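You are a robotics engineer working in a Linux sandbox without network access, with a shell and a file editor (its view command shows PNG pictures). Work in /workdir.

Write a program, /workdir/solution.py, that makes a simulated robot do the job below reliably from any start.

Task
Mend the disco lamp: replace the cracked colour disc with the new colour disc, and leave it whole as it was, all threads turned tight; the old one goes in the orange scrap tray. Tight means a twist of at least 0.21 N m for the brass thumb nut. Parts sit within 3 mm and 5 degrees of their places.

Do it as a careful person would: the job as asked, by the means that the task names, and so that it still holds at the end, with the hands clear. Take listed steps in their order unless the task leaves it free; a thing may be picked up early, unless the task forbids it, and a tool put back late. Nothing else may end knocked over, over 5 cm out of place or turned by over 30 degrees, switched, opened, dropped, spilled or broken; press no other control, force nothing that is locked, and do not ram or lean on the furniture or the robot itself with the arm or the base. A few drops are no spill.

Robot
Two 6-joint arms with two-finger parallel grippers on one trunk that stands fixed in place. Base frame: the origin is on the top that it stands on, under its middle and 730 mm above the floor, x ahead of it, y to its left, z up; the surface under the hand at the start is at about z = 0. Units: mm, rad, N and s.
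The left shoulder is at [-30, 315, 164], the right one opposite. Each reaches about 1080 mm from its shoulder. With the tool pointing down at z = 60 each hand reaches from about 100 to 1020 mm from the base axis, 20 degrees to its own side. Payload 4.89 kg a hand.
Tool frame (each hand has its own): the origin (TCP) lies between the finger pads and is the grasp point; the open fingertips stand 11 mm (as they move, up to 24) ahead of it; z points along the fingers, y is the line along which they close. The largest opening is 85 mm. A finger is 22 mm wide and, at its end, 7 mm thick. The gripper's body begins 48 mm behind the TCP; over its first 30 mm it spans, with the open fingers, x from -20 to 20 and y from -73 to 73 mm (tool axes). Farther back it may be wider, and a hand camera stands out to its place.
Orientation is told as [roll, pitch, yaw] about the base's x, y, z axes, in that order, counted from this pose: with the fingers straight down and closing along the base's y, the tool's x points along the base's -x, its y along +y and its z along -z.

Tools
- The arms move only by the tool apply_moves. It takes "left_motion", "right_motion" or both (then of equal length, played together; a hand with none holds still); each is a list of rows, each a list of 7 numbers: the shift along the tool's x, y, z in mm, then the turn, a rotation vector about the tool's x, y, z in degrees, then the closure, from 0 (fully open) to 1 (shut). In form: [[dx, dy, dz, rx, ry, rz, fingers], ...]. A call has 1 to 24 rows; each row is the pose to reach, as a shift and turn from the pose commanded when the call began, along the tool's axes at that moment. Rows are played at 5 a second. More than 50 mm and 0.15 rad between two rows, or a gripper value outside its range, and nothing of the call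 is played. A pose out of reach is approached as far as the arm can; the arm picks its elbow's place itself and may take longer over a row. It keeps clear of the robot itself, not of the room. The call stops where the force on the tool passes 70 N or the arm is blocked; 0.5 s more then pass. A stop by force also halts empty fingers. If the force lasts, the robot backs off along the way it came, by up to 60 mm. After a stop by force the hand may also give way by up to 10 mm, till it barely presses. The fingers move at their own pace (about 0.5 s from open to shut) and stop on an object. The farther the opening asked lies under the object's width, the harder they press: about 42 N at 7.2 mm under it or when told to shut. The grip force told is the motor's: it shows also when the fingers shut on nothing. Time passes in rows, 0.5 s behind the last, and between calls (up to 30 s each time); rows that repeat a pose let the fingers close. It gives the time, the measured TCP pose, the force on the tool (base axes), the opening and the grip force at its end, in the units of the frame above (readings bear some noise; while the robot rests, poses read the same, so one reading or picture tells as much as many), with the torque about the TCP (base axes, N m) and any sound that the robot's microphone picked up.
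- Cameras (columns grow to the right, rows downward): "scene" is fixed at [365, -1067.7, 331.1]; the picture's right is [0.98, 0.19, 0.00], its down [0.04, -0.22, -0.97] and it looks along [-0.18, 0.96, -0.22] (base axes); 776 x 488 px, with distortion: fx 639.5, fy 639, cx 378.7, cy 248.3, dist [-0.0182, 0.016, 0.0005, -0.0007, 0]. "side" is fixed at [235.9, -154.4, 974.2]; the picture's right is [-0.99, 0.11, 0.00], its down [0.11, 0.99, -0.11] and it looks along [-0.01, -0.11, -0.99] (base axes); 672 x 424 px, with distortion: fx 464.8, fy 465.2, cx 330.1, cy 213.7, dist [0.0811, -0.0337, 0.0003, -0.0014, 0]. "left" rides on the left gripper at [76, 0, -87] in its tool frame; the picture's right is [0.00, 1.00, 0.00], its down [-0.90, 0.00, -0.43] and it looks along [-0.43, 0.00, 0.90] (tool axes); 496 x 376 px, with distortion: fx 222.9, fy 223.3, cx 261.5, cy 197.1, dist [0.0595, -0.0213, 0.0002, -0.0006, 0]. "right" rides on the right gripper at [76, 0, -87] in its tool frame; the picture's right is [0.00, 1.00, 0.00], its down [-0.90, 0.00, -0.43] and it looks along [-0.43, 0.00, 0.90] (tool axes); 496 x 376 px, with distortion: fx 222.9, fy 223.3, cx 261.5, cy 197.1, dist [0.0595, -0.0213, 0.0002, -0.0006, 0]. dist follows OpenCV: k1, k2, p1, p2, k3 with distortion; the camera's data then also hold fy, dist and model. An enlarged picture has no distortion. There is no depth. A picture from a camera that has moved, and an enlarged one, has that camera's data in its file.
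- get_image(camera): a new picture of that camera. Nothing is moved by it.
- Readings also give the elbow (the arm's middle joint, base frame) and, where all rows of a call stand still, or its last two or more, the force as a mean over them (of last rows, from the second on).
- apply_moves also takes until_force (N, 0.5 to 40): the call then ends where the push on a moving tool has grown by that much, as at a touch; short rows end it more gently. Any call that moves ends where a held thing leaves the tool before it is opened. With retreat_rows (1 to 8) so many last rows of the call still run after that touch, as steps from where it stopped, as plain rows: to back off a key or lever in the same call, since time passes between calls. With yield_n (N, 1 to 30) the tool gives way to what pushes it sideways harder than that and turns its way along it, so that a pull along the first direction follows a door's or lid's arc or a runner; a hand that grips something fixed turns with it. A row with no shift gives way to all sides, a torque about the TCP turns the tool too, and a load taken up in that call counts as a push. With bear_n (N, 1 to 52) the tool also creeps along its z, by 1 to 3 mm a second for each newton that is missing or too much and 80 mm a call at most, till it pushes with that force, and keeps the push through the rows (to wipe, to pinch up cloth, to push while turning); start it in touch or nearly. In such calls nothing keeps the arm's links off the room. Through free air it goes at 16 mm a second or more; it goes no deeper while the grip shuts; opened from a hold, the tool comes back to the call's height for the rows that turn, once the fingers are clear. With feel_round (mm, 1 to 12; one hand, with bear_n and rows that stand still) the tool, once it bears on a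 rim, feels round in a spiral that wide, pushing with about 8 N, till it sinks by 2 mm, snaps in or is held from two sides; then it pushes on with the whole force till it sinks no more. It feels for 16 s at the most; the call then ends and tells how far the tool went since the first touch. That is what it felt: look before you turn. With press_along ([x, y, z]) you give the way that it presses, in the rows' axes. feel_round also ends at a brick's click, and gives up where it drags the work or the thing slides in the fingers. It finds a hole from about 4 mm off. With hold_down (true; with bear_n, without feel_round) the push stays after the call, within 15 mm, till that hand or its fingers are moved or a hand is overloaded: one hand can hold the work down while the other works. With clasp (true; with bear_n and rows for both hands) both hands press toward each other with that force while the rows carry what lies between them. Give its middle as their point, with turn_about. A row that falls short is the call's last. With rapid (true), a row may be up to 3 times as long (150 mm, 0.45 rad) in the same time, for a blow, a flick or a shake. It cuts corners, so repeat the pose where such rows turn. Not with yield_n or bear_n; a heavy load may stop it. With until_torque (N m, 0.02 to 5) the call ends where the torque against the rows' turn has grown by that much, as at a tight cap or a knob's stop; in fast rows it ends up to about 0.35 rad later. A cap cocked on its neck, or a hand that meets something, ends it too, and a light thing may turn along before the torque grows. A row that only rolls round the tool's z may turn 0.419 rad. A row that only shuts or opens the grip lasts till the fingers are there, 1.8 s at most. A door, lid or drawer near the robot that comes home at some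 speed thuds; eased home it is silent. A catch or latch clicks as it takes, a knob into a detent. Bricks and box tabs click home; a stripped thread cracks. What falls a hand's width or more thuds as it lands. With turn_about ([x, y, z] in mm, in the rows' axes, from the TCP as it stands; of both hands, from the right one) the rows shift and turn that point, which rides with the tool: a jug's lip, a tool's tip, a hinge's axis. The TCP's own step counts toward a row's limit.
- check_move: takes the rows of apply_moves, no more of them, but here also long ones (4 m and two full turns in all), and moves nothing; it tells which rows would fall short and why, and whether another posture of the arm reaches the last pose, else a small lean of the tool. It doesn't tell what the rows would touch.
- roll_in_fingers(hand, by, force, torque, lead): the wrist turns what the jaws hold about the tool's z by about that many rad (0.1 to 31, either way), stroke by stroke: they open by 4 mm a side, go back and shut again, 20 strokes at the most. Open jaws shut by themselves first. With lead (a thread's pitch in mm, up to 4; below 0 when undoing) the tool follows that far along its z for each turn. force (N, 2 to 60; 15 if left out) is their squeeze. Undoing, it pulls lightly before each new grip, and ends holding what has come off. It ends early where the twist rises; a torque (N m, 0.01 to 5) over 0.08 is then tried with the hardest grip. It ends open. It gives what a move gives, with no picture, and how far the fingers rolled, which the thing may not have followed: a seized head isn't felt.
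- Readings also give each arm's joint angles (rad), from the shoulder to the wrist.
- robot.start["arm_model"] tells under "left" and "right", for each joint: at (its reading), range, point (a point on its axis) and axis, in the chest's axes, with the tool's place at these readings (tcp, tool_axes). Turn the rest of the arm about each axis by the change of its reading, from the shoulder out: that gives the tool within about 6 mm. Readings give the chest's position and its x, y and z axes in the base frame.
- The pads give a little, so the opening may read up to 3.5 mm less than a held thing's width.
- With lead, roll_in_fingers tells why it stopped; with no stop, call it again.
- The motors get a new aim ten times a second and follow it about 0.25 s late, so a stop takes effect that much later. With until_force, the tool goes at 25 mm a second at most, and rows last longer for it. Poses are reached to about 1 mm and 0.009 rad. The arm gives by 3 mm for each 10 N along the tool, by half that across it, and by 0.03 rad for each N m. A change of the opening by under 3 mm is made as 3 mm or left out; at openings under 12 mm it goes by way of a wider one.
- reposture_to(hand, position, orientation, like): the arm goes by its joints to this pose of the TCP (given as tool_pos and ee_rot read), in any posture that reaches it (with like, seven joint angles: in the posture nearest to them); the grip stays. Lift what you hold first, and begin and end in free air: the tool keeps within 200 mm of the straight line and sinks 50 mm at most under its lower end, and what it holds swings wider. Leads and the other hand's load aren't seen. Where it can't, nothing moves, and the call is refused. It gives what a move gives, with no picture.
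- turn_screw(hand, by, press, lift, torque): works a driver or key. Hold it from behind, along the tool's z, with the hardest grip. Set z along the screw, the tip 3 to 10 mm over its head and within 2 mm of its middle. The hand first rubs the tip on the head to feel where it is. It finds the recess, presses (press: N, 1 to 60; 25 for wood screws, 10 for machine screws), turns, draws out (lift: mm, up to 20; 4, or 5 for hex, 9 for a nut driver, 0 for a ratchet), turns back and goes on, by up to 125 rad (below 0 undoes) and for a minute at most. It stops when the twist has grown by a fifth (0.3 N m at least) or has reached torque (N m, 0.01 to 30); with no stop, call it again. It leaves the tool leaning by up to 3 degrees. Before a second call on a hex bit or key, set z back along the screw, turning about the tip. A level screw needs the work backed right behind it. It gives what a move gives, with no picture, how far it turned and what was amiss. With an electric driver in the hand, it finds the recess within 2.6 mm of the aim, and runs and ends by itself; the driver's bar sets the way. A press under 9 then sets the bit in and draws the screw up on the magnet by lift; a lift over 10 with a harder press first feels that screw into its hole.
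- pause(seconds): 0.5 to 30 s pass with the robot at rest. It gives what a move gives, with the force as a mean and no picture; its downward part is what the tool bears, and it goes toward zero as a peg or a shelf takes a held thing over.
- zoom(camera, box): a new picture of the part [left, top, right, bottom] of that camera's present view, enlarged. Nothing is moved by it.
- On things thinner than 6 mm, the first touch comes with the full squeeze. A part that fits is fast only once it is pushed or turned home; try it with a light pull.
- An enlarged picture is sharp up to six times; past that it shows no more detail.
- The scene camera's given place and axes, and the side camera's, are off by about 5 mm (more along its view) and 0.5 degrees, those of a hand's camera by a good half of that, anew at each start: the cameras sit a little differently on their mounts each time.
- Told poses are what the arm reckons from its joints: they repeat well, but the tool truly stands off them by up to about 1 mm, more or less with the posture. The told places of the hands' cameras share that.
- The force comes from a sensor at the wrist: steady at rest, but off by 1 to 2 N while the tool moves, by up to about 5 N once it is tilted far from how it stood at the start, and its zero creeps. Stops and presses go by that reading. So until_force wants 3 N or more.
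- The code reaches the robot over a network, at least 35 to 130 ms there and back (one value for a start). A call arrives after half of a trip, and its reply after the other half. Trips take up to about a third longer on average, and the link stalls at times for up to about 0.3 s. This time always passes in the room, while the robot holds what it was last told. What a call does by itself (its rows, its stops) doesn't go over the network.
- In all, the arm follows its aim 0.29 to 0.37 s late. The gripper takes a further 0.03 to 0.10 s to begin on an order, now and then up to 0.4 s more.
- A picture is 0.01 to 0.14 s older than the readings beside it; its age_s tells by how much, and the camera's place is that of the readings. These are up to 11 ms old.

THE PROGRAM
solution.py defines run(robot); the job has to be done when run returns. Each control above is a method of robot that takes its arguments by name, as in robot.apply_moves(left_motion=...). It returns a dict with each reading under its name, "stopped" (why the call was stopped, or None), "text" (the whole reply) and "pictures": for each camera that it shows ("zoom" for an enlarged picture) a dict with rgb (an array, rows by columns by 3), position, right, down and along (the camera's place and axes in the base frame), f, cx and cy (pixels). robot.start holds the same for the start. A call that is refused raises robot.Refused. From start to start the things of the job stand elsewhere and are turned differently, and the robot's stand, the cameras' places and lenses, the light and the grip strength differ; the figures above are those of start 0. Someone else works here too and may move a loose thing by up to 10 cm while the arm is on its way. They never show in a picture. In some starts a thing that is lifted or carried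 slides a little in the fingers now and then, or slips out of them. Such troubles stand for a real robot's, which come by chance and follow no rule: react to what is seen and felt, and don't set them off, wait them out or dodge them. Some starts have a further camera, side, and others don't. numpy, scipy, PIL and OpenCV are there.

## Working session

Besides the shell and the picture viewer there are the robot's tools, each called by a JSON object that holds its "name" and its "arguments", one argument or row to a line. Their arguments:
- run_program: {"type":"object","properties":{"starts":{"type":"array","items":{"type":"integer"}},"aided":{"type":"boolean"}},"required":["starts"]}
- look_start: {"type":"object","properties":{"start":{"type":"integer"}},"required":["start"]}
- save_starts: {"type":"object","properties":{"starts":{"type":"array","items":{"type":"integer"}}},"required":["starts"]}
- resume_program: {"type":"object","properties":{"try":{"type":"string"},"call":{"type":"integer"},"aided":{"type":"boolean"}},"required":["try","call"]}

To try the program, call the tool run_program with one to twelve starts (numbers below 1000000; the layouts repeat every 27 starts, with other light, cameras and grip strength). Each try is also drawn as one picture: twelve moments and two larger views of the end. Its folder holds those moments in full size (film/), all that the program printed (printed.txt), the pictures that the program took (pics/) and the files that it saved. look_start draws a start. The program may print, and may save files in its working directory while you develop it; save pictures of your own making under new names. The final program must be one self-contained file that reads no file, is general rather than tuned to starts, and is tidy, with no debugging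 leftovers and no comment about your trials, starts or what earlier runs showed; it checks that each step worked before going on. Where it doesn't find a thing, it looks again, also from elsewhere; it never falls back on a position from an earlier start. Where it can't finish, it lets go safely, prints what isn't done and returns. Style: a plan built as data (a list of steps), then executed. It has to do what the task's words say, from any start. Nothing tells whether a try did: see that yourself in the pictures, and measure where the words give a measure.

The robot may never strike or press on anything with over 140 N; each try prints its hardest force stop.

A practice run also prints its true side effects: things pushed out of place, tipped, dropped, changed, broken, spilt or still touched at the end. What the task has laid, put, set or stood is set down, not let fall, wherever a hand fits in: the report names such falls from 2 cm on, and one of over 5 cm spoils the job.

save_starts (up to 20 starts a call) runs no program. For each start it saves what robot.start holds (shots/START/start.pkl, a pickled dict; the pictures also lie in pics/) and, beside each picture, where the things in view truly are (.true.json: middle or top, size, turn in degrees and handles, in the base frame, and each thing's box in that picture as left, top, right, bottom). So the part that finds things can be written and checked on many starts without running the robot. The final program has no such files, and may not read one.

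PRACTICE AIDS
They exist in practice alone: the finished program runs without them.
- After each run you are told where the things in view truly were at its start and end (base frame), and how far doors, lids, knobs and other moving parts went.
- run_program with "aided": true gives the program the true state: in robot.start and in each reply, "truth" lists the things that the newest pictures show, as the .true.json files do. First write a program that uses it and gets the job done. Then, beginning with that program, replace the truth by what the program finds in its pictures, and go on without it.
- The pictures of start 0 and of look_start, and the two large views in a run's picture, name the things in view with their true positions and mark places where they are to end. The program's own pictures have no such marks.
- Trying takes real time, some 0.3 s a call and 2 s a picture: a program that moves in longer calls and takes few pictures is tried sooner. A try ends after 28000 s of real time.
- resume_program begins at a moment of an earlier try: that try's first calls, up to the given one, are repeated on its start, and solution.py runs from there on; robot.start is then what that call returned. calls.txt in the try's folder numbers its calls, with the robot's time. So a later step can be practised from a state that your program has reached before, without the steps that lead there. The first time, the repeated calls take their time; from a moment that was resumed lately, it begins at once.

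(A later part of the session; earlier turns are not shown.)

```bash
cd /workdir; ls runs/011_start1 runs/011_start1/film; ls runs/011_start1/pics | wc -l; for s in 12 14; do echo == $s; cut -c1-200 runs/011_start$s/printed.txt | sed -n '105,135p'; done; cat last.sh montage.py
```

```text
runs/011_start1:
calls.txt
film
film.png
log.pkl
pics
printed.txt
solution.py

runs/011_start1/film:
00_0s.png
01_26s.png
02_51s.png
03_84s.png
04_112s.png
05_137s.png
06_175s.png
07_211s.png
08_263s.png
09_328s.png
10_387s.png
11_464s.png
226
== 12
   TRUE brass thumb nut [478.0, -305.0, 18.0] -74.0 0 [9.0, 27.0]
over n 93 t 205.8 p [ 263.7 -262.1  191.5] e [ 0.08 -0.26  1.5 ] rot [-0.1  0.  45. ] F [0.2, 0.1, -0.6] T [0.01, 0.02, 0.0] w 30.0 g 0.0 
   TRUE disco lamp housing [280.0, -237.0, 50.0] -61.0 0 [9.0, 91.0]
   found [ 317.44 -315.46    2.01] 0.33 0.35
   found [ 210.28 -219.64    2.35] 0.29 0.23
FRAME {'c': array([ 263.86, -267.55,    0.  ]), 'a': np.float64(-41.80090845569648), 'z': 170} 143.75643080627663
go n 97 t 207.1 p [ 263.8 -266.7  148.5] e [-0.06  0.85  1.5 ] rot [ 0.1  0.2 48. ] F [-0.1, 0.5, 0.1] T [-0.08, 0.0, 0.01] w 30.0 g 0.0 
jaw n 98 t 208.2 p [ 263.8 -266.7  148.5] e [-0.04  0.64  1.12] rot [ 0.1  0.2 48. ] F [-0.2, 0.3, 0.0] T [-0.03, -0.01, 0.01] w 0.0 g 33.7 
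lift n 100 t 209.8 p [ 263.8 -266.8  167.6] e [-0.04  0.54  0.22] rot [ 0.1  0.2 48. ] F [0.0, -0.2, -0.3] T [0.04, -0.01, -0.01] w 0.0 g 33.2 
   TRUE purple dome guard [403.0, -388.0, 64.0] -176.0 107 [-12.0, 140.0]
go n 103 t 211.5 p [ 263.4 -266.9  217.9] e [-0.44  0.44  0.53] rot [ 0.1  0.2 48. ] F [0.2, 0.1, 0.1] T [0.0, 0.01, 0.0] w 0.0 g 33.6 
   TRUE purple dome guard [403.0, -388.0, 64.0] -176.0 107 [-12.0, 140.0]
over n 105 t 213.6 p [ 326.4 -162.   103.8] e [0.05 0.3  0.8 ] rot [ 0.1  0.  44.9] F [-0.1, 0.3, 0.1] T [-0.04, -0.03, 0.02] w 0.0 g 34.0 
touch n 106 t 215.3 p [ 326.3 -162.1   89.6] e [-0.05  0.2   0.6 ] rot [ 0.   0.  44.9] F [-0.2, 0.4, 0.2] T [-0.06, -0.04, 0.01] w 0.0 g 33.9 
jaw n 107 t 216.9 p [ 326.2 -162.1   89.6] e [-0.14  0.15  0.45] rot [ 0.   0.  44.9] F [-0.2, 0.4, 0.2] T [-0.05, -0.04, 0.01] w 3.9 g 0.1 
   TRUE purple dome guard [403.0, -388.0, 64.0] -176.0 107 [-12.0, 140.0]
jaw n 109 t 218.1 p [ 326.3 -162.1   89.6] e [-0.04  0.15  0.45] rot [ 0.   0.  44.9] F [-0.2, 0.4, 0.1] T [-0.06, -0.03, 0.01] w 30.0 g 0.1 
go n 110 t 219.2 p [ 326.3 -162.   139.3] e [-0.04  0.25  0.15] rot [ 0.  -0.1 44.9] F [-0.1, 0.0, -0.3] T [-0.01, -0.01, 0.0] w 30.0 g 0.1 
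   TRUE purple dome guard [403.0, -388.0, 64.0] -176.0 107 [-12.0, 140.0]
over n 112 t 220.9 p [ 264.2 -267.   160. ] e [0.34 0.55 0.  ] rot [ 0.  -0.1 44.9] F [0.0, 0.2, 0.0] T [-0.02, 0.01, 0.0] w 81.9 g 0.0 
   TRUE prism dome [447.0, -634.0, 30.0] 114.0 103 [-17.0, 76.0]
   TRUE purple dome guard [403.0, -388.0, 64.0] -176.0 107 [-12.0, 140.0]
   found [ 317.1  -319.36    2.08] 0.39 0.38
   found [ 208.02 -226.3     1.78] 0.31 0.44
go n 118 t 222.6 p [ 263.9 -267.8   86.7] e [ 0.04 -0.25  0.7 ] rot [ 0.1  0.1 44.9] F [-0.1, 0.2, 0.2] T [-0.03, -0.02, 0.03] w 81.9 g 0.0 
jaw n 120 t 223.8 p [ 263.9 -267.8   86.7] e [ 0.03 -0.19  0.53] rot [ 0.   0.  44.9] F [0.0, 0.4, 0.0] T [-0.06, -0.01, 0.02] w 50.1 g 0.0 
lift n 122 t 225.1 p [ 264.1 -268.   101.2] e [ 0.23 -0.39  0.03] rot [ 0.   0.  44.9] F [-0.3, 0.2, -0.1] T [-0.03, -0.04, -0.01] w 50.1 g 0.0 
go n 123 t 226.0 p [ 263.6 -267.9  140.9] e [-0.27 -0.29 -0.28] rot [ 0.   0.  44.9] F [0.1, 0.2, -0.5] T [-0.03, 0.01, 0.0] w 50.1 g 0.0 
   TRUE prism dome [447.0, -634.0, 30.0] 114.0 103 [-17.0, 76.0]
   TRUE purple dome guard [403.0, -388.0, 64.0] -176.0 107 [-12.0, 140.0]
over n 127 t 228.3 p [ 428.  -263.1   49.6] e [0.54 0.31 0.6 ] rot [ 0.1  0.1 44.9] F [-0.1, 0.4, 0.3] T [-0.05, -0.02, 0.02] w 50.1 g 0.0 
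== 14
   TRUE brass thumb nut [478.0, -307.0, 18.0] -68.0 0 [9.0, 27.0]
over n 93 t 204.1 p [ 261.3 -260.9  189.7] e [-0.28 -0.12 -0.3 ] rot [-0.1  0.  45. ] F [0.3, 0.2, 0.5] T [0.0, 0.05, -0.01] w 29.4 g 0.0 
   TRUE disco lamp housing [270.0, -242.0, 50.0] -56.0 0 [9.0, 91.0]
   found [ 315.12 -313.75    1.66] 0.49 0.38
   found [ 219.08 -215.58    2.18] 0.25 0.04
FRAME {'c': array([ 267.1 , -264.67,    0.  ]), 'a': np.float64(-45.63017062628496), 'z': 170} 137.3423486979213
go n 97 t 205.5 p [ 267.2 -264.8  146.9] e [ 0.1  -0.13 -0.1 ] rot [ 0.   0.1 44.5] F [0.0, 0.3, 0.7] T [-0.03, 0.02, -0.02] w 29.4 g 0.0 
jaw n 98 t 206.6 p [ 267.1 -264.8  147. ] e [-0.02 -0.1   0.03] rot [ 0.   0.1 44. ] F [-0.3, -0.2, 0.5] T [0.02, -0.03, -0.02] w 0.0 g 35.8 
lift n 100 t 208.2 p [ 266.5 -264.8  166.9] e [-0.62 -0.1  -0.07] rot [-0.1  0.  44. ] F [0.1, 0.1, -0.3] T [0.01, 0.01, -0.03] w 0.0 g 35.8 
   TRUE purple dome guard [446.0, -315.0, 53.0] -139.0 94 [4.0, 101.0]
go n 103 t 210.0 p [ 266.7 -264.6  216.4] e [-0.42  0.1  -0.57] rot [-0.1  0.  44. ] F [0.0, 0.0, -0.1] T [-0.04, 0.01, -0.02] w 0.0 g 36.4 
   TRUE purple dome guard [446.0, -315.0, 53.0] -139.0 94 [4.0, 101.0]
over n 105 t 212.2 p [ 326.4 -161.1  103.9] e [0.05 1.2  0.9 ] rot [ 0.2 -0.1 45. ] F [-0.1, 0.1, 0.7] T [0.0, 0.01, 0.0] w 0.0 g 36.1 
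touch n 106 t 213.9 p [ 326.4 -162.3   89.4] e [ 0.05 -0.    0.4 ] rot [ 0.1 -0.2 45. ] F [0.1, 0.2, 0.4] T [-0.04, 0.02, -0.01] w 0.0 g 36.6 
jaw n 107 t 215.2 p [ 326.4 -162.2   89.4] e [0.04 0.1  0.3 ] rot [ 0.1 -0.2 45. ] F [-0.1, 0.0, 0.5] T [0.0, 0.0, -0.01] w 4.0 g 0.0 
   TRUE purple dome guard [446.0, -315.0, 53.0] -139.0 94 [4.0, 101.0]
jaw n 109 t 216.4 p [ 326.4 -162.2   89.4] e [0.04 0.1  0.3 ] rot [ 0.1 -0.2 45. ] F [0.1, 0.0, 0.5] T [0.0, 0.03, -0.01] w 30.1 g 0.0 
go n 110 t 217.5 p [ 326.3 -162.6  138.7] e [-0.06 -0.3  -0.4 ] rot [ 0.1 -0.2 45. ] F [0.2, -0.1, -0.6] T [0.0, 0.03, -0.02] w 30.1 g 0.0 
   TRUE purple dome guard [446.0, -315.0, 53.0] -139.0 94 [4.0, 101.0]
over n 112 t 219.3 p [ 267.3 -264.1  159.8] e [ 0.2   0.57 -0.2 ] rot [ 0.2 -0.3 45. ] F [0.4, 0.1, 0.3] T [-0.02, 0.07, 0.0] w 82.2 g 0.0 
   TRUE prism dome [411.0, -249.0, 38.0] -150.0 102 [-17.0, 94.0]
   TRUE purple dome guard [446.0, -315.0, 53.0] -139.0 94 [4.0, 101.0]
   found [ 317.53 -312.05    1.63] 0.47 0.39
   found [ 225.44 -210.33    2.16] 0.29 0.2
go n 118 t 221.3 p [ 267.2 -264.4   86.2] e [0.1  0.27 0.2 ] rot [ 0.2 -0.1 45. ] F [-0.1, -0.2, 0.9] T [0.01, 0.0, -0.01] w 82.2 g 0.1 
jaw n 120 t 222.5 p [ 266.9 -264.4   86.3] e [-0.22  0.2   0.25] rot [ 0.1 -0.2 45. ] F [-0.1, -0.2, 0.6] T [0.01, 0.0, 0.0] w 49.9 g 0.0 
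lift n 122 t 223.9 p [ 267.6 -265.2  101.3] e [ 0.48 -0.6   0.25] rot [ 0.1 -0.2 45. ] F [-0.2, 0.0, 0.3] T [-0.03, -0.02, -0.03] w 49.9 g 0.1 
go n 123 t 224.8 p [ 266.7 -264.2  140.9] e [-0.42  0.4  -0.15] rot [ 0.1 -0.3 45. ] F [-0.3, 0.0, -0.1] T [-0.01, -0.05, -0.01] w 49.9 g 0.0 
   TRUE prism dome [411.0, -249.0, 38.0] -150.0 102 [-17.0, 94.0]
   TRUE purple dome guard [446.0, -315.0, 53.0] -139.0 94 [4.0, 101.0]
over n 127 t 227.3 p [ 431.3 -263.2   91.5] e [0. 0. 0.] rot [ 1.1  0.3 45. ] F [-0.7, -0.6, 5.0] T [0.12, 0.04, 0.01] w 50.5 g 0.2 ['stopped in row 7 (right hand): the force on the tool passed its li
#!/bin/bash
# montage of the last run's pictures (without the start pictures)
d=${3:-$(ls -d runs/* | tail -1)}; echo $d
cd /workdir/$d/pics; python3 /workdir/montage.py /workdir/pics/m1.png ${1:-3} ${2:-600} $(ls *.png | grep -v '^000_')
import sys,cv2,numpy as np
out,cols,w=sys.argv[1],int(sys.argv[2]),int(sys.argv[3]); fs=sys.argv[4:]
ims=[]
for f in fs:
    i=cv2.imread(f)
    if i is None: i=np.zeros((100,150,3),np.uint8)
    h=int(i.shape[0]*w/i.shape[1]); i=cv2.resize(i,(w,h),interpolation=cv2.INTER_AREA if w<i.shape[1] else cv2.INTER_CUBIC)
    cv2.putText(i,f.replace('pics/','')[-28:],(3,14),0,0.45,(0,255,255),1); ims.append(i)
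H=max(i.shape[0] for i in ims)
rows=(len(ims)+cols-1)//cols
M=np.zeros((rows*H,cols*w,3),np.uint8)
for k,i in enumerate(ims): M[k//cols*H:k//cols*H+i.shape[0],k%cols*w:k%cols*w+w]=i
cv2.imwrite(out,M)
```

View /workdir/runs/011_start1/film.png

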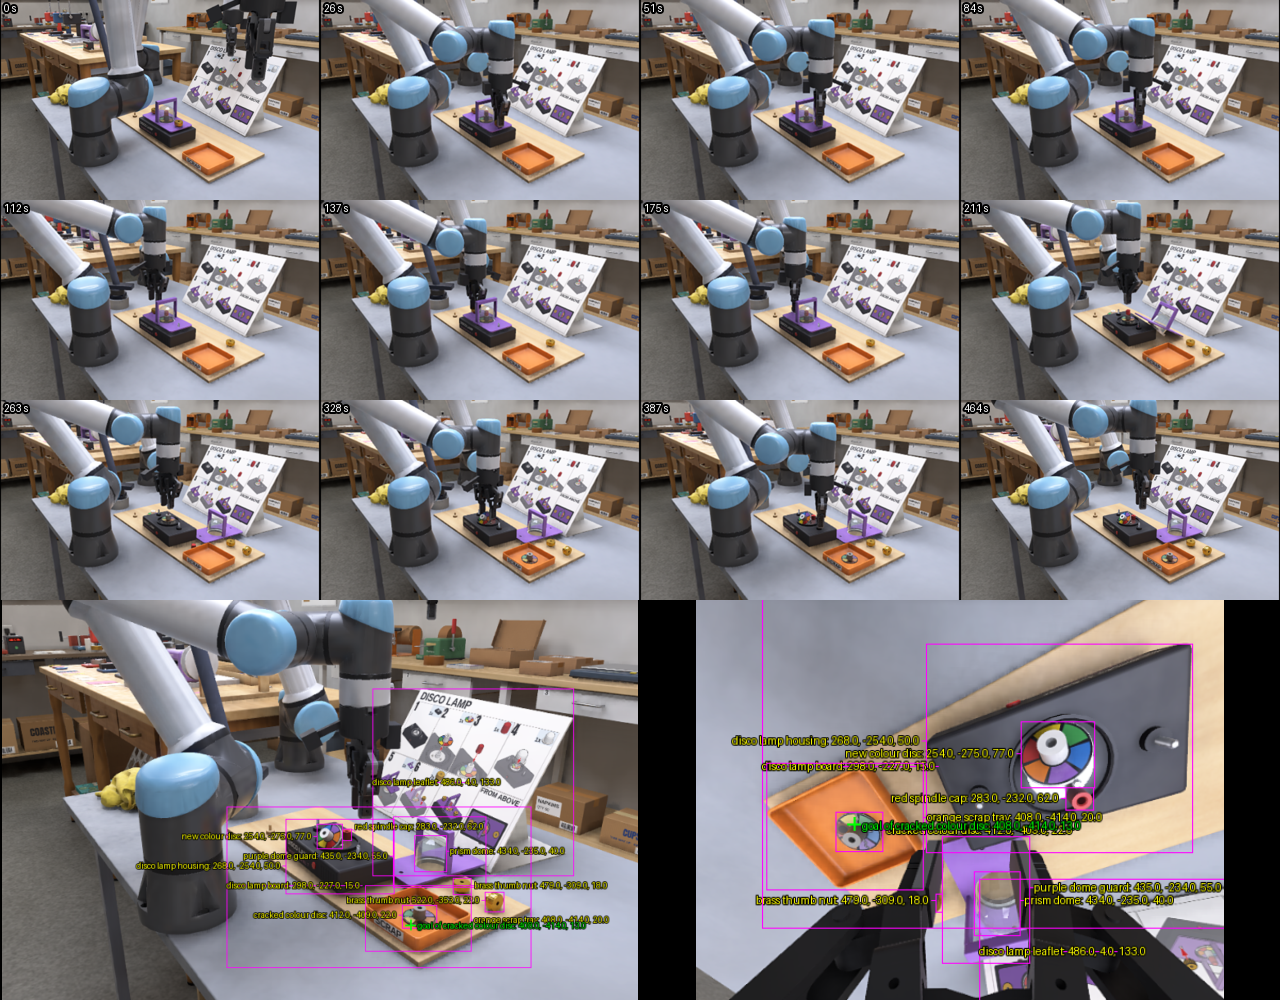

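```bash
cd /workdir; python3 - <<'E'
import pickle
for s in (1,7,12,14):
    L=pickle.load(open(f'runs/011_start{s}/log.pkl','rb'))
    print(s,[(l['n'],l['tag']) for l in L][20:])
E
ls runs/011_start1/pics | tr '\n' ' ' | sed 's/[0-9]*_[a-z]*.json//g'
```

```text
1 [(92, 'nut parked'), (94, 'guard on'), (95, 'stud'), (96, 'stud'), (99, 'guard held'), (101, 'guard held'), (104, 'guard held'), (108, 'guard released'), (111, 'guard parked'), (113, 'dome on'), (114, 'dome on'), (116, 'stud'), (117, 'stud'), (119, 'dome on'), (121, 'dome held'), (124, 'dome held'), (125, 'dome held'), (130, 'dome released'), (133, 'dome parked'), (134, 'dome parked'), (136, 'cap on'), (137, 'cap on'), (138, 'cap on'), (142, 'cap held'), (150, 'cap held'), (155, 'cap released'), (158, 'cap parked'), (159, 'cap parked'), (161, 'old on'), (162, 'old on'), (165, 'old held'), (168, 'old held'), (169, 'old held'), (174, 'cracked released'), (177, 'old in tray'), (179, 'bare'), (180, 'bare'), (181, 'bare'), (182, 'stud'), (183, 'stud'), (187, 'bare'), (188, 'bare'), (190, 'new'), (192, 'new'), (196, 'new held'), (198, 'new held'), (199, 'new held'), (204, 'new on'), (209, 'cap held'), (223, 'cap on'), (228, 'dome held'), (233, 'dome on'), (238, 'guard held'), (240, 'guard held'), (244, 'guard on'), (245, 'stud'), (246, 'stud'), (248, 'nut parked'), (252, 'nut held'), (258, 'nut on'), (261, 'nut on'), (264, 'nut on'), (267, 'nut on'), (270, 'nut on'), (273, 'nut on'), (281, 'nut on'), (285, 'nut on'), (287, 'nut on'), (289, 'nut on'), (291, 'nut on'), (293, 'nut on'), (295, 'nut on'), (297, 'nut on'), (299, 'nut on'), (301, 'nut on'), (303, 'nut on'), (305, 'nut on'), (307, 'nut on'), (309, 'nut on'), (311, 'nut on'), (314, 'end')]
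7 [(94, 'nut parked'), (96, 'guard on'), (97, 'stud'), (98, 'stud'), (101, 'guard held'), (103, 'guard held'), (106, 'guard held'), (110, 'guard released'), (113, 'guard parked'), (115, 'dome on'), (116, 'dome on'), (118, 'stud'), (119, 'stud'), (121, 'dome on'), (123, 'dome held'), (126, 'dome held'), (127, 'dome held'), (132, 'dome released'), (135, 'dome parked'), (136, 'dome parked'), (138, 'cap on'), (139, 'cap on'), (140, 'cap on'), (144, 'cap held'), (152, 'cap held'), (157, 'cap released'), (160, 'cap parked'), (161, 'cap parked'), (163, 'old on'), (164, 'old on'), (167, 'old held'), (170, 'old held'), (171, 'old held'), (176, 'cracked released'), (179, 'old in tray'), (181, 'bare'), (182, 'bare'), (183, 'bare'), (184, 'stud'), (185, 'stud'), (189, 'bare'), (190, 'bare'), (192, 'new'), (194, 'new'), (198, 'new held'), (200, 'new held'), (201, 'new held'), (206, 'new on'), (211, 'cap held'), (225, 'cap on'), (230, 'dome held'), (235, 'dome on'), (240, 'guard held'), (242, 'guard held'), (246, 'guard on'), (247, 'stud'), (248, 'stud'), (250, 'nut parked'), (254, 'nut held'), (260, 'nut on'), (263, 'nut on'), (266, 'nut on'), (269, 'nut on'), (272, 'nut on'), (275, 'nut on'), (283, 'nut on'), (287, 'nut on'), (289, 'nut on'), (291, 'nut on'), (293, 'nut on'), (295, 'nut on'), (297, 'nut on'), (299, 'nut on'), (301, 'nut on'), (303, 'nut on'), (305, 'nut on'), (307, 'nut on'), (309, 'nut on'), (311, 'nut on'), (313, 'nut on'), (316, 'end')]
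12 [(92, 'nut parked'), (94, 'guard on'), (95, 'stud'), (96, 'stud'), (99, 'guard held'), (101, 'guard held'), (104, 'guard held'), (108, 'guard released'), (111, 'guard parked'), (113, 'dome on'), (114, 'dome on'), (116, 'stud'), (117, 'stud'), (119, 'dome on'), (121, 'dome held'), (124, 'dome held'), (125, 'dome held'), (130, 'dome released'), (133, 'dome parked'), (134, 'dome parked'), (136, 'cap on'), (137, 'cap on'), (138, 'cap on'), (142, 'cap held'), (150, 'cap held'), (155, 'cap released'), (158, 'cap parked'), (159, 'cap parked'), (161, 'old on'), (162, 'old on'), (165, 'old held'), (168, 'old held'), (169, 'old held'), (174, 'cracked released'), (177, 'old in tray'), (179, 'bare'), (180, 'bare'), (181, 'bare'), (182, 'stud'), (183, 'stud'), (187, 'bare'), (188, 'bare'), (190, 'new'), (192, 'new'), (196, 'new held'), (198, 'new held'), (199, 'new held'), (204, 'new on'), (209, 'cap held'), (227, 'cap on'), (232, 'dome held'), (237, 'dome on'), (242, 'guard held'), (244, 'guard held'), (248, 'guard on'), (249, 'stud'), (250, 'stud'), (252, 'nut parked'), (256, 'nut held'), (262, 'nut on'), (265, 'nut on'), (268, 'nut on'), (271, 'nut on'), (274, 'nut on'), (277, 'nut on'), (285, 'nut on'), (289, 'nut on'), (291, 'nut on'), (293, 'nut on'), (295, 'nut on'), (297, 'nut on'), (299, 'nut on'), (301, 'nut on'), (303, 'nut on'), (305, 'nut on'), (307, 'nut on'), (309, 'nut on'), (311, 'nut on'), (313, 'nut on'), (315, 'nut on'), (318, 'end')]
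14 [(92, 'nut parked'), (94, 'guard on'), (95, 'stud'), (96, 'stud'), (99, 'guard held'), (101, 'guard held'), (104, 'guard held'), (108, 'guard released'), (111, 'guard parked'), (113, 'dome on'), (114, 'dome on'), (116, 'stud'), (117, 'stud'), (119, 'dome on'), (121, 'dome held'), (124, 'dome held'), (125, 'dome held'), (130, 'dome released'), (133, 'dome parked'), (134, 'dome parked'), (136, 'cap on'), (137, 'cap on'), (138, 'cap on'), (142, 'cap held'), (150, 'cap held'), (155, 'cap released'), (158, 'cap parked'), (159, 'cap parked'), (161, 'old on'), (162, 'old on'), (165, 'old held'), (168, 'old held'), (169, 'old held'), (174, 'cracked released'), (177, 'old in tray'), (179, 'bare'), (180, 'bare'), (181, 'bare'), (182, 'stud'), (183, 'stud'), (187, 'bare'), (188, 'bare'), (190, 'new'), (192, 'new'), (196, 'new held'), (198, 'new held'), (199, 'new held'), (204, 'new on'), (209, 'cap held'), (223, 'cap on'), (228, 'dome held'), (233, 'dome on'), (238, 'guard held'), (240, 'guard held'), (244, 'guard on'), (245, 'stud'), (246, 'stud'), (248, 'nut parked'), (252, 'nut held'), (258, 'nut on'), (261, 'nut on'), (264, 'nut on'), (267, 'nut on'), (270, 'nut on'), (273, 'nut on'), (281, 'nut on'), (285, 'nut on'), (287, 'nut on'), (289, 'nut on'), (291, 'nut on'), (293, 'nut on'), (295, 'nut on'), (297, 'nut on'), (299, 'nut on'), (301, 'nut on'), (303, 'nut on'), (305, 'nut on'), (307, 'nut on'), (309, 'nut on'), (311, 'nut on'), (314, 'end')]
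 000_left.png  000_right.png  000_scene.png  000_side.png  004_right.png  006_zoom.png  007_zoom.png  009_zoom.png  010_zoom.png  013_zoom.png  014_zoom.png  016_zoom.png  045_zoom.png  049_zoom.png  053_zoom.png  058_zoom.png  063_right.png  066_zoom.png  069_zoom.png  097_zoom.png  100_zoom.png  104_zoom.png  108_zoom.png  113_right.png  116_zoom.png  118_right.png  119_zoom.png  120_zoom.png  124_right.png  126_right.png  127_zoom.png  129_right.png  133_right.png  137_right.png  139_right.png  140_zoom.png  141_zoom.png  142_zoom.png  143_zoom.png  145_zoom.png  147_zoom.png  150_right.png  151_zoom.png  152_zoom.png  157_right.png  160_right.png  161_zoom.png  163_right.png  164_zoom.png  165_zoom.png  166_zoom.png  169_zoom.png  178_zoom.png  179_zoom.png  183_right.png  186_right.png  187_zoom.png  190_right.png  191_zoom.png  194_zoom.png  197_right.png  198_zoom.png  199_zoom.png  203_right.png  206_right.png  209_right.png  210_zoom.png  211_zoom.png  212_zoom.png  213_zoom.png  214_zoom.png  215_zoom.png  217_right.png  218_zoom.png  220_right.png  222_zoom.png  226_zoom.png  228_right.png  229_zoom.png  235_zoom.png  240_zoom.png  255_zoom.png  260_zoom.png  266_zoom.png  271_right.png  273_right.png  278_right.png  279_zoom.png  280_zoom.png  282_zoom.png  286_zoom.png  293_zoom.png  296_zoom.png  299_zoom.png  303_zoom.png  306_zoom.png  310_zoom.png  319_zoom.png  323_zoom.png  325_zoom.png  327_zoom.png  329_zoom.png  331_zoom.png  333_zoom.png  335_zoom.png  337_zoom.png  339_zoom.png  342_zoom.png  344_zoom.png  346_zoom.png  348_zoom.png  350_zoom.png  353_right.png 
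```

```bash
cd /workdir; cat > lm.py <<'E'
# montage of log pictures: lm.py run cols width n1 n2 ... (call numbers) or tag regex
import sys,pickle,cv2,numpy as np,re
run,cols,w=sys.argv[1],int(sys.argv[2]),int(sys.argv[3]); sel=sys.argv[4:]
L=pickle.load(open(f'runs/{run}/log.pkl','rb'))
S=[l for l in L if any((str(l['n'])==s) if s.isdigit() else re.search(s,l['tag']) for s in sel)] if sel else L
ims=[]
for l in S:
    i=l['pic']['rgb'][...,::-1].copy(); h=int(i.shape[0]*w/i.shape[1]); i=cv2.resize(i,(w,h),interpolation=cv2.INTER_AREA if w<i.shape[1] else cv2.INTER_CUBIC)
    cv2.putText(i,f"{l['n']} {l['tag']}",(3,14),0,0.5,(0,255,255),1); ims.append(i)
H=max(i.shape[0] for i in ims); rows=(len(ims)+cols-1)//cols
M=np.zeros((rows*H,cols*w,3),np.uint8)
for k,i in enumerate(ims): M[k//cols*H:k//cols*H+i.shape[0],k%cols*w:k%cols*w+w]=i
cv2.imwrite('pics/m1.png',M); print(M.shape,len(ims))
E
python3 lm.py 011_start1 3 496 94 111 113 136 137 161 169 179 180 187 188 192
```

```text
(1504, 1488, 3) 12
```

View /workdir/pics/m1.png

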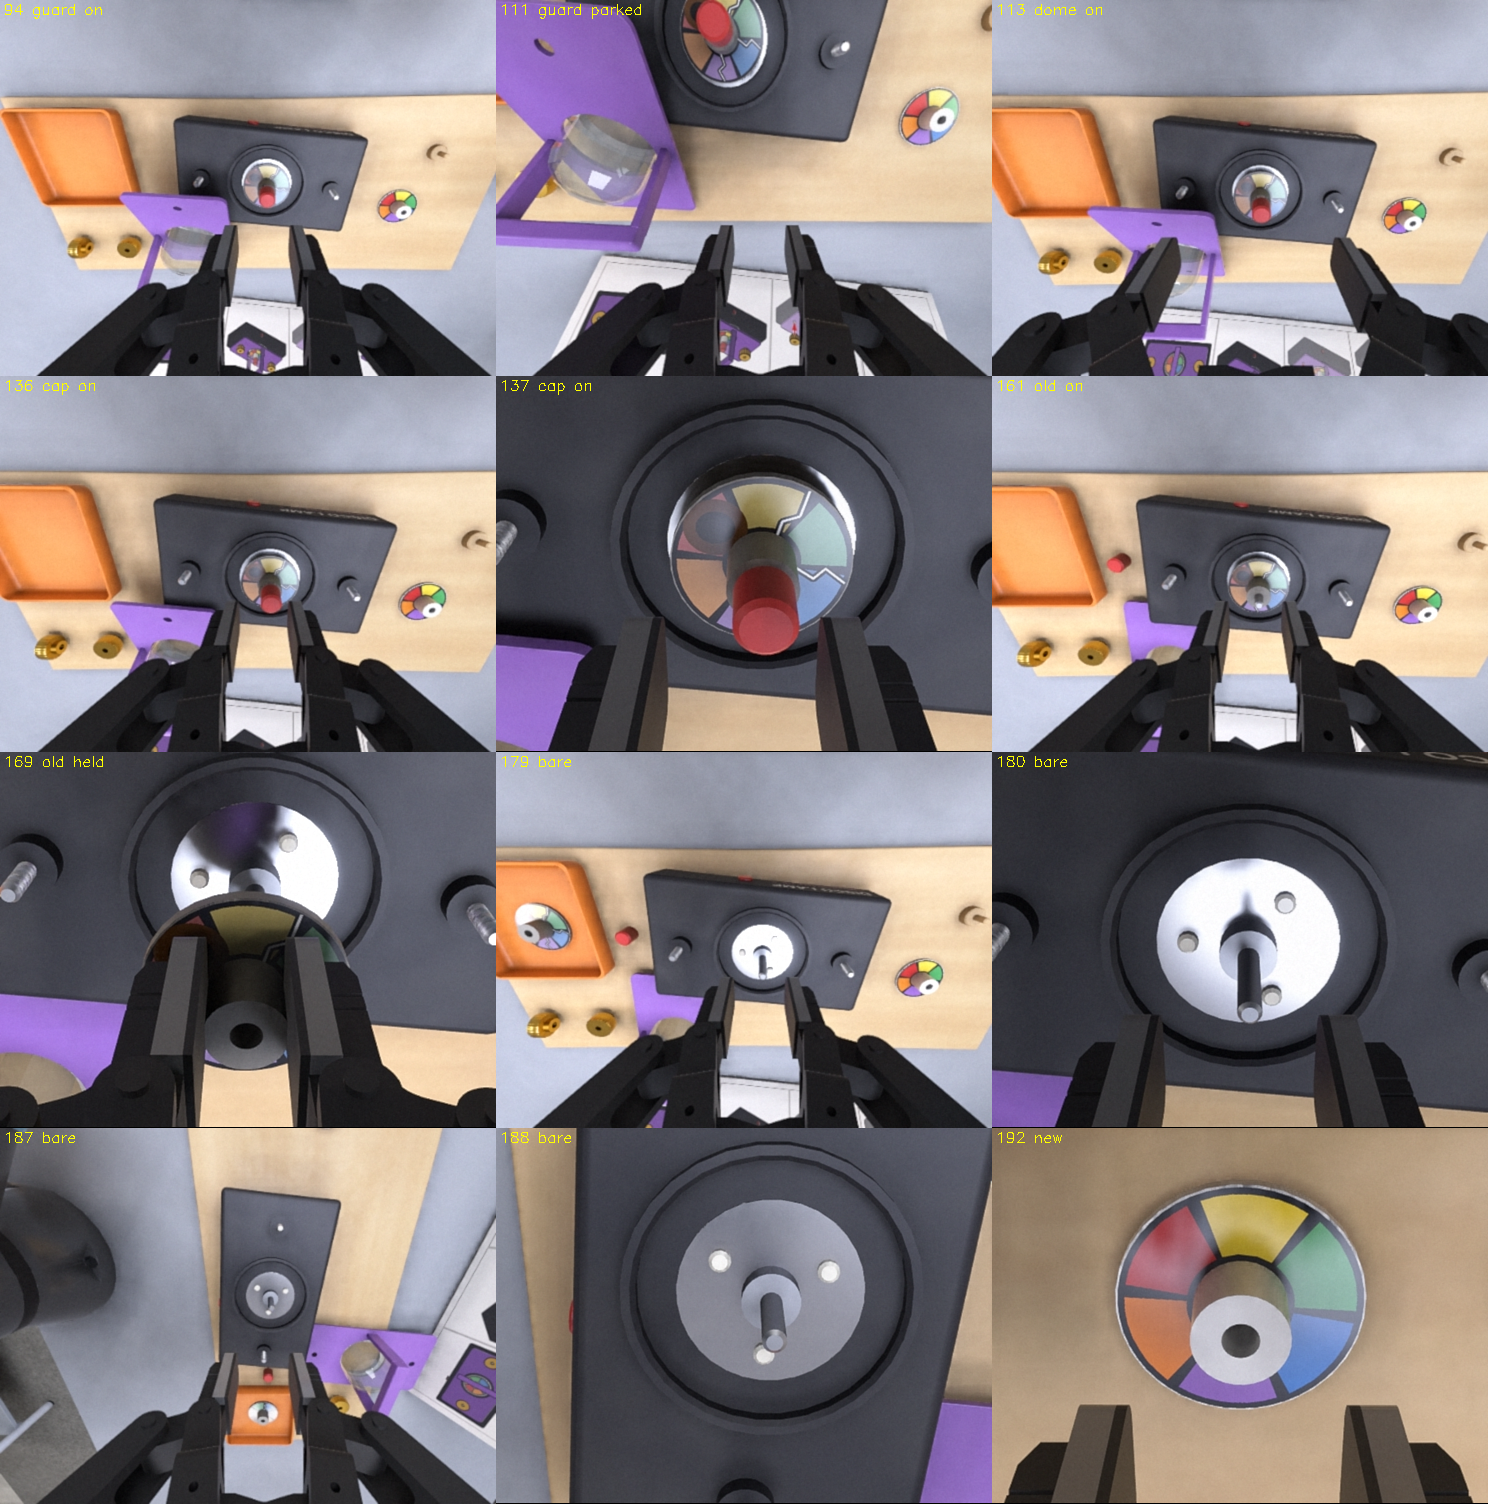

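```bash
cd /workdir; cut -c1-190 runs/011_start1/printed.txt | sed -n '140,235p' | grep -v 'TRUE purple'; sed -n '80,90p' runs/011_start1/calls.txt | cut -c1-150
```

```text
jaw n 131 t 237.3 p [ 433.  -256.9  125.8] e [ 1.42 -0.3   0.83] rot [ 2.1 -1.8 44.8] F [0.4, 0.4, -0.2] T [-0.06, 0.08, -0.02] w 80.3 g 0.1 
go n 132 t 238.6 p [ 430.4 -257.2  193. ] e [-1.18 -0.6  -1.97] rot [ 2.  -1.4 45.1] F [-0.5, 0.0, -0.5] T [0.0, -0.06, -0.04] w 80.3 g 0.1 
   TRUE prism dome [410.0, -249.0, 42.0] -130.0 3 [9.0, 75.0]
over n 135 t 241.2 p [ 264.6 -261.7  142.5] e [-0.47 -0.87 -2.5 ] rot [-0.3 -0.2 45.1] F [0.5, -0.1, 0.1] T [0.02, 0.08, -0.01] w 28.5 g 0.0 
   TRUE red spindle cap [267.0, -252.0, 89.0] -51.0 0 [81.0, 97.0]
go n 140 t 243.1 p [ 264.8 -261.6  106.1] e [-0.27 -0.77 -1.9 ] rot [-0.2 -0.1 45.1] F [-0.1, 0.5, 0.3] T [-0.06, -0.01, 0.0] w 28.5 g 0.0 
jaw n 141 t 244.3 p [ 263.3 -260.2  107.2] e [-1.7   0.82 -0.33] rot [ 0.3 -0.2 45.3] F [-7.2, 4.8, 4.8] T [0.15, 0.2, 0.05] w 14.8 g 34.6 ['heard: pop']
pull n 143 t 245.3 p [ 263.1 -260.3  107.3] e [-1.9   0.72 -1.73] rot [ 0.2 -0.2 45.3] F [-5.3, 5.6, 1.5] T [0.13, 0.11, 0.04] w 14.8 g 34.9 
pull n 144 t 246.3 p [ 263.1 -260.1  108.1] e [-1.9   0.92 -2.43] rot [ 0.2  0.  45.3] F [-5.6, 2.8, -1.6] T [0.08, 0.11, 0.03] w 14.8 g 35.1 
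pull n 145 t 247.3 p [ 263.  -260.4  109.6] e [-2.    0.62 -2.43] rot [ 0.2 -0.1 45.3] F [-3.8, 5.4, -1.3] T [0.09, 0.12, 0.03] w 14.8 g 35.1 
pull n 146 t 248.2 p [ 263.5 -260.2  111.3] e [-1.5   0.82 -2.23] rot [ 0.2  0.  45.3] F [-5.5, 3.0, -1.8] T [0.08, 0.12, 0.02] w 14.8 g 35.1 
pull n 147 t 249.2 p [ 263.7 -260.3  112.6] e [-1.3   0.72 -2.43] rot [ 0.1 -0.1 45.2] F [-4.1, 2.3, -1.6] T [0.1, 0.09, 0.0] w 14.8 g 35.0 
pull n 148 t 250.1 p [ 263.2 -260.2  114. ] e [-1.8   0.82 -2.53] rot [ 0.1 -0.1 45.2] F [-4.1, 2.6, -1.3] T [0.05, 0.1, -0.01] w 14.8 g 35.1 
go n 149 t 252.1 p [ 264.4 -261.5  141.1] e [-0.6  -0.48 -1.43] rot [-0.2 -0.1 45.1] F [0.0, 0.0, -0.3] T [0.0, 0.01, -0.01] w 14.8 g 34.9 
   TRUE red spindle cap [270.0, -256.0, 124.0] -51.0 0 [116.0, 132.0]
   TRUE disco lamp housing [268.0, -254.0, 50.0] -51.0 0 [9.0, 91.0]
over n 152 t 255.3 p [ 357.5 -344.    43.2] e [ 0.04 -0.68 -0.8 ] rot [  0.    0.1 -44.9] F [0.7, -0.8, 1.3] T [0.08, 0.04, -0.02] w 14.8 g 34.3 
touch n 153 t 257.1 p [ 357.3 -343.7   34.3] e [-0.16 -0.33 -0.  ] rot [  0.    0.1 -44.8] F [-0.1, 0.0, 1.4] T [-0.01, -0.09, -0.02] w 14.8 g 35.1 ['stopped in row 5 (right hand): the force
jaw n 154 t 258.3 p [ 357.3 -343.7   34.7] e [-0.16 -0.33  0.4 ] rot [  0.1   0.2 -44.8] F [0.2, -0.1, 1.6] T [0.04, -0.02, -0.01] w 18.9 g 0.0 
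   TRUE red spindle cap [363.0, -349.0, 17.0] -141.0 0 [9.0, 25.0]
jaw n 156 t 259.5 p [ 357.3 -343.7   34.6] e [-0.16 -0.33  0.3 ] rot [  0.1   0.2 -44.8] F [-0.1, 0.3, 0.3] T [-0.06, -0.02, 0.0] w 28.1 g 0.0 
go n 157 t 260.5 p [ 357.3 -343.8   79.5] e [-0.16 -0.43  0.2 ] rot [  0.2   0.1 -44.8] F [-0.1, 0.0, -0.3] T [0.01, -0.02, -0.03] w 28.1 g 0.1 
   TRUE red spindle cap [363.0, -349.0, 17.0] -141.0 0 [9.0, 25.0]
over n 160 t 263.4 p [ 264.8 -261.1  134.3] e [-0.27 -0.27 -0.7 ] rot [ 0.   0.2 45.1] F [0.3, -0.1, -0.3] T [0.02, 0.03, -0.01] w 30.7 g 0.0 
   TRUE cracked colour disc [268.0, -254.0, 71.0] -51.0 0 [62.0, 80.0]
go n 163 t 265.0 p [ 265.7 -261.    91.7] e [ 0.63 -0.17 -0.3 ] rot [ 0.1  0.2 45. ] F [-0.3, 0.4, 0.6] T [-0.06, -0.05, 0.0] w 30.7 g 0.0 
jaw n 164 t 266.1 p [ 264.3 -259.5   91.8] e [-0.93  1.37 -0.12] rot [ 0.5  0.1 45.1] F [-4.8, 5.8, 1.6] T [0.13, 0.1, 0.05] w 18.1 g 34.8 
lift n 166 t 267.6 p [ 264.3 -259.4  103.5] e [-0.93  1.47 -0.42] rot [ 0.4  0.2 45.1] F [-2.7, 3.0, -1.7] T [0.02, 0.09, 0.0] w 18.1 g 34.7 
go n 167 t 268.6 p [ 265.6 -261.1  137.1] e [ 0.37 -0.23  0.17] rot [ 0.1  0.2 45. ] F [0.1, 0.0, -0.4] T [-0.01, 0.02, -0.02] w 18.1 g 35.0 
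   TRUE cracked colour disc [270.0, -257.0, 116.0] -52.0 0 [107.0, 126.0]
over n 171 t 271.4 p [ 406.5 -414.8   52.2] e [-0.46 -0.77  1.2 ] rot [-0.2  0.  45. ] F [0.3, 0.1, 0.2] T [-0.04, 0.05, -0.01] w 18.1 g 34.8 
touch n 172 t 273.0 p [ 407.2 -414.3   42.7] e [ 0.29 -0.2  -0.  ] rot [-0.1  0.  45. ] F [0.4, -0.4, 0.5] T [0.04, 0.05, 0.01] w 18.1 g 35.3 ['stopped in row 5 (right hand): the force on th
jaw n 173 t 274.2 p [ 407.2 -414.3   42.7] e [ 0.29 -0.2  -0.  ] rot [-0.1  0.  45. ] F [0.2, -0.3, 0.3] T [0.03, 0.03, 0.01] w 21.5 g 0.0 
   TRUE cracked colour disc [412.0, -410.0, 22.0] -52.0 0 [13.0, 31.0]
jaw n 175 t 275.5 p [ 407.2 -414.3   42.7] e [ 0.29 -0.2  -0.  ] rot [-0.1  0.  45. ] F [0.4, 0.0, 0.5] T [-0.01, 0.07, 0.01] w 29.6 g 0.1 
go n 176 t 276.6 p [ 407.1 -414.3  103.1] e [ 0.19 -0.2   0.4 ] rot [-0.2 -0.1 45. ] F [0.2, 0.3, -0.3] T [-0.06, 0.05, -0.03] w 29.6 g 0.2 
   TRUE cracked colour disc [412.0, -410.0, 22.0] -52.0 0 [13.0, 31.0]
over n 178 t 279.0 p [ 265.  -260.8  139.7] e [-0.07  0.03 -0.3 ] rot [-0.2  0.  45. ] F [0.0, -0.4, -0.2] T [0.06, -0.01, -0.02] w 29.6 g 0.0 
   found [ 311.91 -306.78    2.  ] 0.88 1.0
   found [ 217.22 -218.96    1.88] 0.36 0.57
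go n 186 t 281.9 p [ 264.9 -260.9  199.5] e [-0.17 -0.07 -0.5 ] rot [ -0.1  -0.2 -45.2] F [0.1, -0.1, -0.3] T [0.02, 0.03, -0.02] w 29.6 g 0.2 
   TRUE disco lamp housing [268.0, -254.0, 50.0] -51.0 0 [9.0, 91.0]
go n 189 t 284.3 p [ 219.3 -134.   200.2] e [-0.69  0.47  0.2 ] rot [-0.3  0.  45.2] F [-0.2, 0.5, 0.1] T [-0.06, -0.02, -0.02] w 29.6 g 0.0 
go n 191 t 285.8 p [183.5 -95.9  85.6] e [0.5 0.1 0.6] rot [-0.2 -0.1 45.1] F [0.1, 0.4, -0.1] T [-0.05, 0.02, -0.01] w 29.6 g 0.1 
   found [183.94 -95.34   3.42] 1.0 1.0
go n 193 t 287.4 p [184.2 -94.8  39.1] e [0.26 0.54 0.1 ] rot [-0.1 -0.1 45. ] F [-0.4, 0.3, 0.4] T [-0.07, -0.06, 0.0] w 29.6 g 0.1 
jaw n 194 t 288.6 p [184.2 -94.9  39.2] e [0.2  0.3  0.18] rot [-0.1 -0.2 45. ] F [0.0, 0.0, 0.6] T [-0.04, -0.01, 0.0] w 17.8 g 34.6 
go n 195 t 289.6 p [184.3 -95.   69.5] e [0.3  0.2  0.47] rot [-0.1 -0.2 45. ] F [-0.3, 0.2, -0.9] T [-0.03, -0.04, -0.03] w 17.8 g 35.4 
   TRUE new colour disc [183.0, -96.0, 48.0] -52.0 0 [39.0, 57.0]
over n 197 t 291.9 p [ 264.7 -261.   136.7] e [-0.53 -0.13 -0.23] rot [-0.1 -0.1 45. ] F [-0.3, 0.4, 0.1] T [-0.08, -0.03, 0.0] w 17.8 g 34.5 
go n 200 t 293.1 p [ 265.7 -261.   124.1] e [ 0.47 -0.13 -0.83] rot [-0.1 -0.2 45. ] F [-0.1, 0.5, 0.3] T [-0.07, -0.01, -0.01] w 17.8 g 34.8 
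insert n 201 t 294.4 p [ 265.4 -261.   121.2] e [ 0.06 -0.1  -0.  ] rot [-0.1 -0.2 45. ] F [0.3, -0.2, 1.3] T [0.03, 0.01, -0.01] w 17.8 g 34.5 ['stopped in row 3 (right hand): the force on 
jaw n 202 t 295.5 p [ 265.4 -261.   121.1] e [ 0.06 -0.1  -0.1 ] rot [-0.1 -0.2 45. ] F [-0.1, 0.1, 0.5] T [-0.02, -0.01, -0.01] w 29.6 g 0.1 
go n 203 t 296.5 p [ 265.5 -261.   136.8] e [ 0.27 -0.13 -0.12] rot [-0.1 -0.2 45. ] F [0.2, -0.1, -0.6] T [0.01, 0.03, -0.04] w 29.6 g 0.0 
   TRUE new colour disc [259.0, -268.0, 79.0] -41.0 70 [48.0, 110.0]
over n 205 t 299.2 p [ 357.2 -343.4   79.4] e [-0.26 -0.08  0.1 ] rot [  0.1   0.2 -45.1] F [0.0, 0.1, 0.3] T [-0.02, 0.0, 0.0] w 29.6 g 0.0 
go n 206 t 300.6 p [ 357.6 -343.3   33.8] e [ 0.14  0.02 -0.5 ] rot [  0.1   0.2 -44.9] F [-0.2, 0.1, 0.2] T [-0.02, -0.02, -0.02] w 29.6 g 0.1 
jaw n 207 t 301.7 p [ 357.6 -343.3   33.9] e [ 0.11  0.01 -0.27] rot [  0.1   0.1 -44.9] F [-0.2, 0.1, 0.2] T [-0.04, -0.03, -0.03] w 14.8 g 34.9 
over n 208 t 304.5 p [ 264.6 -261.1  137.4] e [-0.4  -0.08 -0.12] rot [ 0.2  0.  45. ] F [0.4, -0.1, 0.0] T [0.0, 0.05, -0.02] w 14.8 g 34.8 
   TRUE red spindle cap [270.0, -256.0, 121.0] -53.0 1 [113.0, 129.0]
go n 210 t 305.6 p [ 264.9 -261.   121.7] e [-0.1   0.02  0.17] rot [ 0.2  0.  45. ] F [0.0, 0.0, -0.1] T [-0.01, 0.01, -0.02] w 14.8 g 34.1 
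insert n 211 t 307.0 p [ 265.1 -261.   115.6] e [0.1  0.02 0.07] rot [ 0.2  0.  45. ] F [0.3, 0.1, 0.2] T [-0.02, 0.05, -0.01] w 14.8 g 34.5 
push n 212 t 308.0 p [ 265.  -260.9  114.7] e [-0.03  0.12  0.66] rot [ 0.2  0.  45. ] F [-1.1, 0.9, 2.8] T [0.0, 0.03, 0.02] w 14.8 g 35.0 
push n 213 t 308.9 p [ 264.9 -260.7  114.4] e [-0.13  0.32  1.86] rot [ 0.2  0.  45. ] F [-2.1, 1.4, 5.8] T [-0.07, 0.0, 0.03] w 14.8 g 34.6 
push n 214 t 309.9 p [ 264.9 -260.5  113.8] e [-0.13  0.52  2.76] rot [ 0.2 -0.1 45. ] F [-3.1, 0.6, 8.8] T [0.02, 0.01, 0.04] w 14.8 g 34.4 
push n 215 t 310.9 p [ 264.9 -260.6  113.6] e [-0.13  0.42  4.06] rot [ 0.3 -0.2 45.1] F [-4.3, 2.7, 11.9] T [0.07, 0.04, 0.04] w 14.8 g 34.9 
push n 216 t 311.9 p [ 264.9 -260.5  113.4] e [-0.13  0.52  5.36] rot [ 0.4 -0.2 45.1] F [-6.5, 3.0, 17.7] T [0.07, 0.04, 0.06] w 14.8 g 34.7 
push n 217 t 312.9 p [ 264.9 -260.5  113.4] e [-0.13  0.52  6.86] rot [ 0.4 -0.2 45.1] F [-7.0, 2.6, 20.6] T [0.09, 0.11, 0.07] w 14.8 g 35.1 
push n 218 t 313.8 p [ 265.  -260.3  112.9] e [-0.03  0.72  7.86] rot [ 0.3 -0.3 45.1] F [-7.3, 2.6, 23.4] T [0.11, 0.09, 0.1] w 14.8 g 34.7 
push n 219 t 314.8 p [ 265.  -260.1  112.8] e [-0.03  0.92  9.26] rot [ 0.3 -0.2 45.1] F [-7.9, 1.4, 27.3] T [0.1, 0.1, 0.07] w 14.8 g 34.4 
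go n 220 t 315.8 p [ 265.1 -260.2  113.1] e [0.07 0.82 3.56] rot [ 0.3 -0.1 45. ] F [-4.4, 2.3, 13.4] T [0.05, 0.03, 0.03] w 14.8 g 34.6 
jaw n 221 t 317.8 p [ 265.  -260.3  113.5] e [-0.03  0.72  3.96] rot [ 0.3 -0.1 45. ] F [-0.2, 0.3, 0.5] T [-0.05, -0.02, 0.0] w 27.8 g 0.0 
go n 222 t 318.8 p [ 264.8 -261.1  147.7] e [-0.2  -0.08  0.17] rot [ 0.3 -0.2 45. ] F [-0.1, 0.1, -0.2] T [-0.01, -0.01, -0.03] w 27.8 g 0.1 
   TRUE red spindle cap [283.0, -233.0, 62.0] -20.0 180 [54.0, 70.0]
over n 224 t 321.3 p [ 427.9 -263.   194.2] e [ 0.44  0.41 -0.7 ] rot [ 0.   0.2 45.1] F [-0.3, 0.0, 0.1] T [-0.02, -0.03, -0.01] w 82.5 g 0.1 
go n 225 t 322.7 p [ 427.5 -263.2  124.6] e [ 0.04  0.21 -0.3 ] rot [ 0.   0.2 45.1] F [0.1, 0.4, 0.3] T [-0.04, 0.03, 0.0] w 82.5 g 0.0 
jaw n 226 t 324.1 p [ 427.5 -263.2  124.7] e [ 0.03  0.16 -0.12] rot [ 0.   0.1 45.1] F [0.2, 0.4, 0.4] T [-0.05, 0.03, -0.01] w 50.3 g 0.1 
over n 227 t 326.0 p [ 265.3 -260.6  140.9] e [ 0.22  0.07 -0.17] rot [ 0.   0.1 45. ] F [0.5, 0.1, 0.1] T [0.0, 0.08, 0.0] w 50.3 g 0.1 
go n 229 t 327.5 p [ 265.4 -260.7   98.3] e [ 0.32 -0.03  0.22] rot [ 0.   0.2 45.1] F [-0.2, 0.1, 0.5] T [-0.03, -0.02, -0.01] w 50.3 g 0.1 
insert n 230 t 329.6 p [ 265.5 -260.8   82.1] e [ 0.42 -0.13  0.02] rot [ 0.   0.1 45.1] F [-0.1, 0.1, 0.7] T [-0.01, 0.0, 0.0] w 50.3 g 0.0 
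jaw n 231 t 330.8 p [ 265.5 -260.8   82.1] e [ 0.32 -0.1   0.02] rot [ 0.   0.1 45.1] F [-0.1, 0.4, 0.3] T [-0.05, 0.0, 0.0] w 82.5 g 0.2 
go n 232 t 332.0 p [ 264.6 -260.8  155.9] e [-0.48 -0.13 -0.17] rot [-0.1  0.  45. ] F [-0.1, 0.4, -0.2] T [-0.05, 0.0, -0.03] w 82.5 g 0.1 
   TRUE prism dome [434.0, -236.0, 40.0] -131.0 0 [9.0, 71.0]
over n 234 t 333.9 p [ 326.7 -162.2  134.2] e [0.35 0.1  0.  ] rot [ 0.   0.2 45.1] F [0.2, 0.0, 0.4] T [-0.01, 0.03, -0.01] w 29.6 g 0.1 
go n 235 t 335.1 p [ 325.9 -162.2   88.8] e [-0.45  0.1  -0.4 ] rot [ 0.1  0.2 45.1] F [0.0, 0.0, 0.4] T [-0.01, 0.01, -0.01] w 29.6 g 0.0 
jaw n 236 t 336.2 p [ 325.8 -162.2   88.8] e [-0.44  0.07 -0.3 ] rot [ 0.   0.1 45.1] F [0.2, 0.0, 0.5] T [-0.02, 0.02, -0.01] w 0.0 g 28.4 
over n 237 t 338.4 p [ 264.3 -260.   217.2] e [-0.9   0.72  0.25] rot [ 0.   0.2 46. ] F [0.3, 0.3, -0.3] T [-0.05, 0.05, -0.02] w 0.0 g 28.1 
go n 239 t 340.1 p [ 265.3 -260.9  169. ] e [ 0.1  -0.18  0.05] rot [ 0.   0.3 46. ] F [0.3, 0.1, 0.5] T [-0.02, 0.04, -0.01] w 0.0 g 27.8 
insert n 241 t 342.8 p [ 265.2 -261.2  142.8] e [-0.   -0.48 -0.15] rot [ 0.   0.3 46. ] F [-0.3, -0.3, 0.2] T [0.03, -0.04, 0.0] w 0.0 g 27.9 
jaw n 242 t 344.0 p [ 265.2 -261.2  142.8] e [-0.   -0.36 -0.11] rot [ 0.   0.3 46. ] F [0.1, -0.1, 0.3] T [0.0, 0.01, 0.0] w 30.0 g 0.1 
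go n 243 t 345.1 p [ 264.7 -261.2  192.1] e [-0.5  -0.48  0.15] rot [ 0.   0.2 45.9] F [0.1, 0.1, -0.3] T [-0.02, 0.04, -0.04] w 30.0 g 0.1 
   found [ 312.23 -306.73    2.  ] 0.96 1.0
   found [ 221.38 -218.83    1.71] 0.4 0.66
80 192.6 s apply_moves
81 192.7 s zoom
82 194.1 s apply_moves
83 195.1 s apply_moves
84 197.2 s apply_moves
85 197.3 s zoom
86 200.3 s apply_moves
87 202.1 s apply_moves
88 203.4 s apply_moves
89 203.5 s get_image
90 204.7 s apply_moves
```

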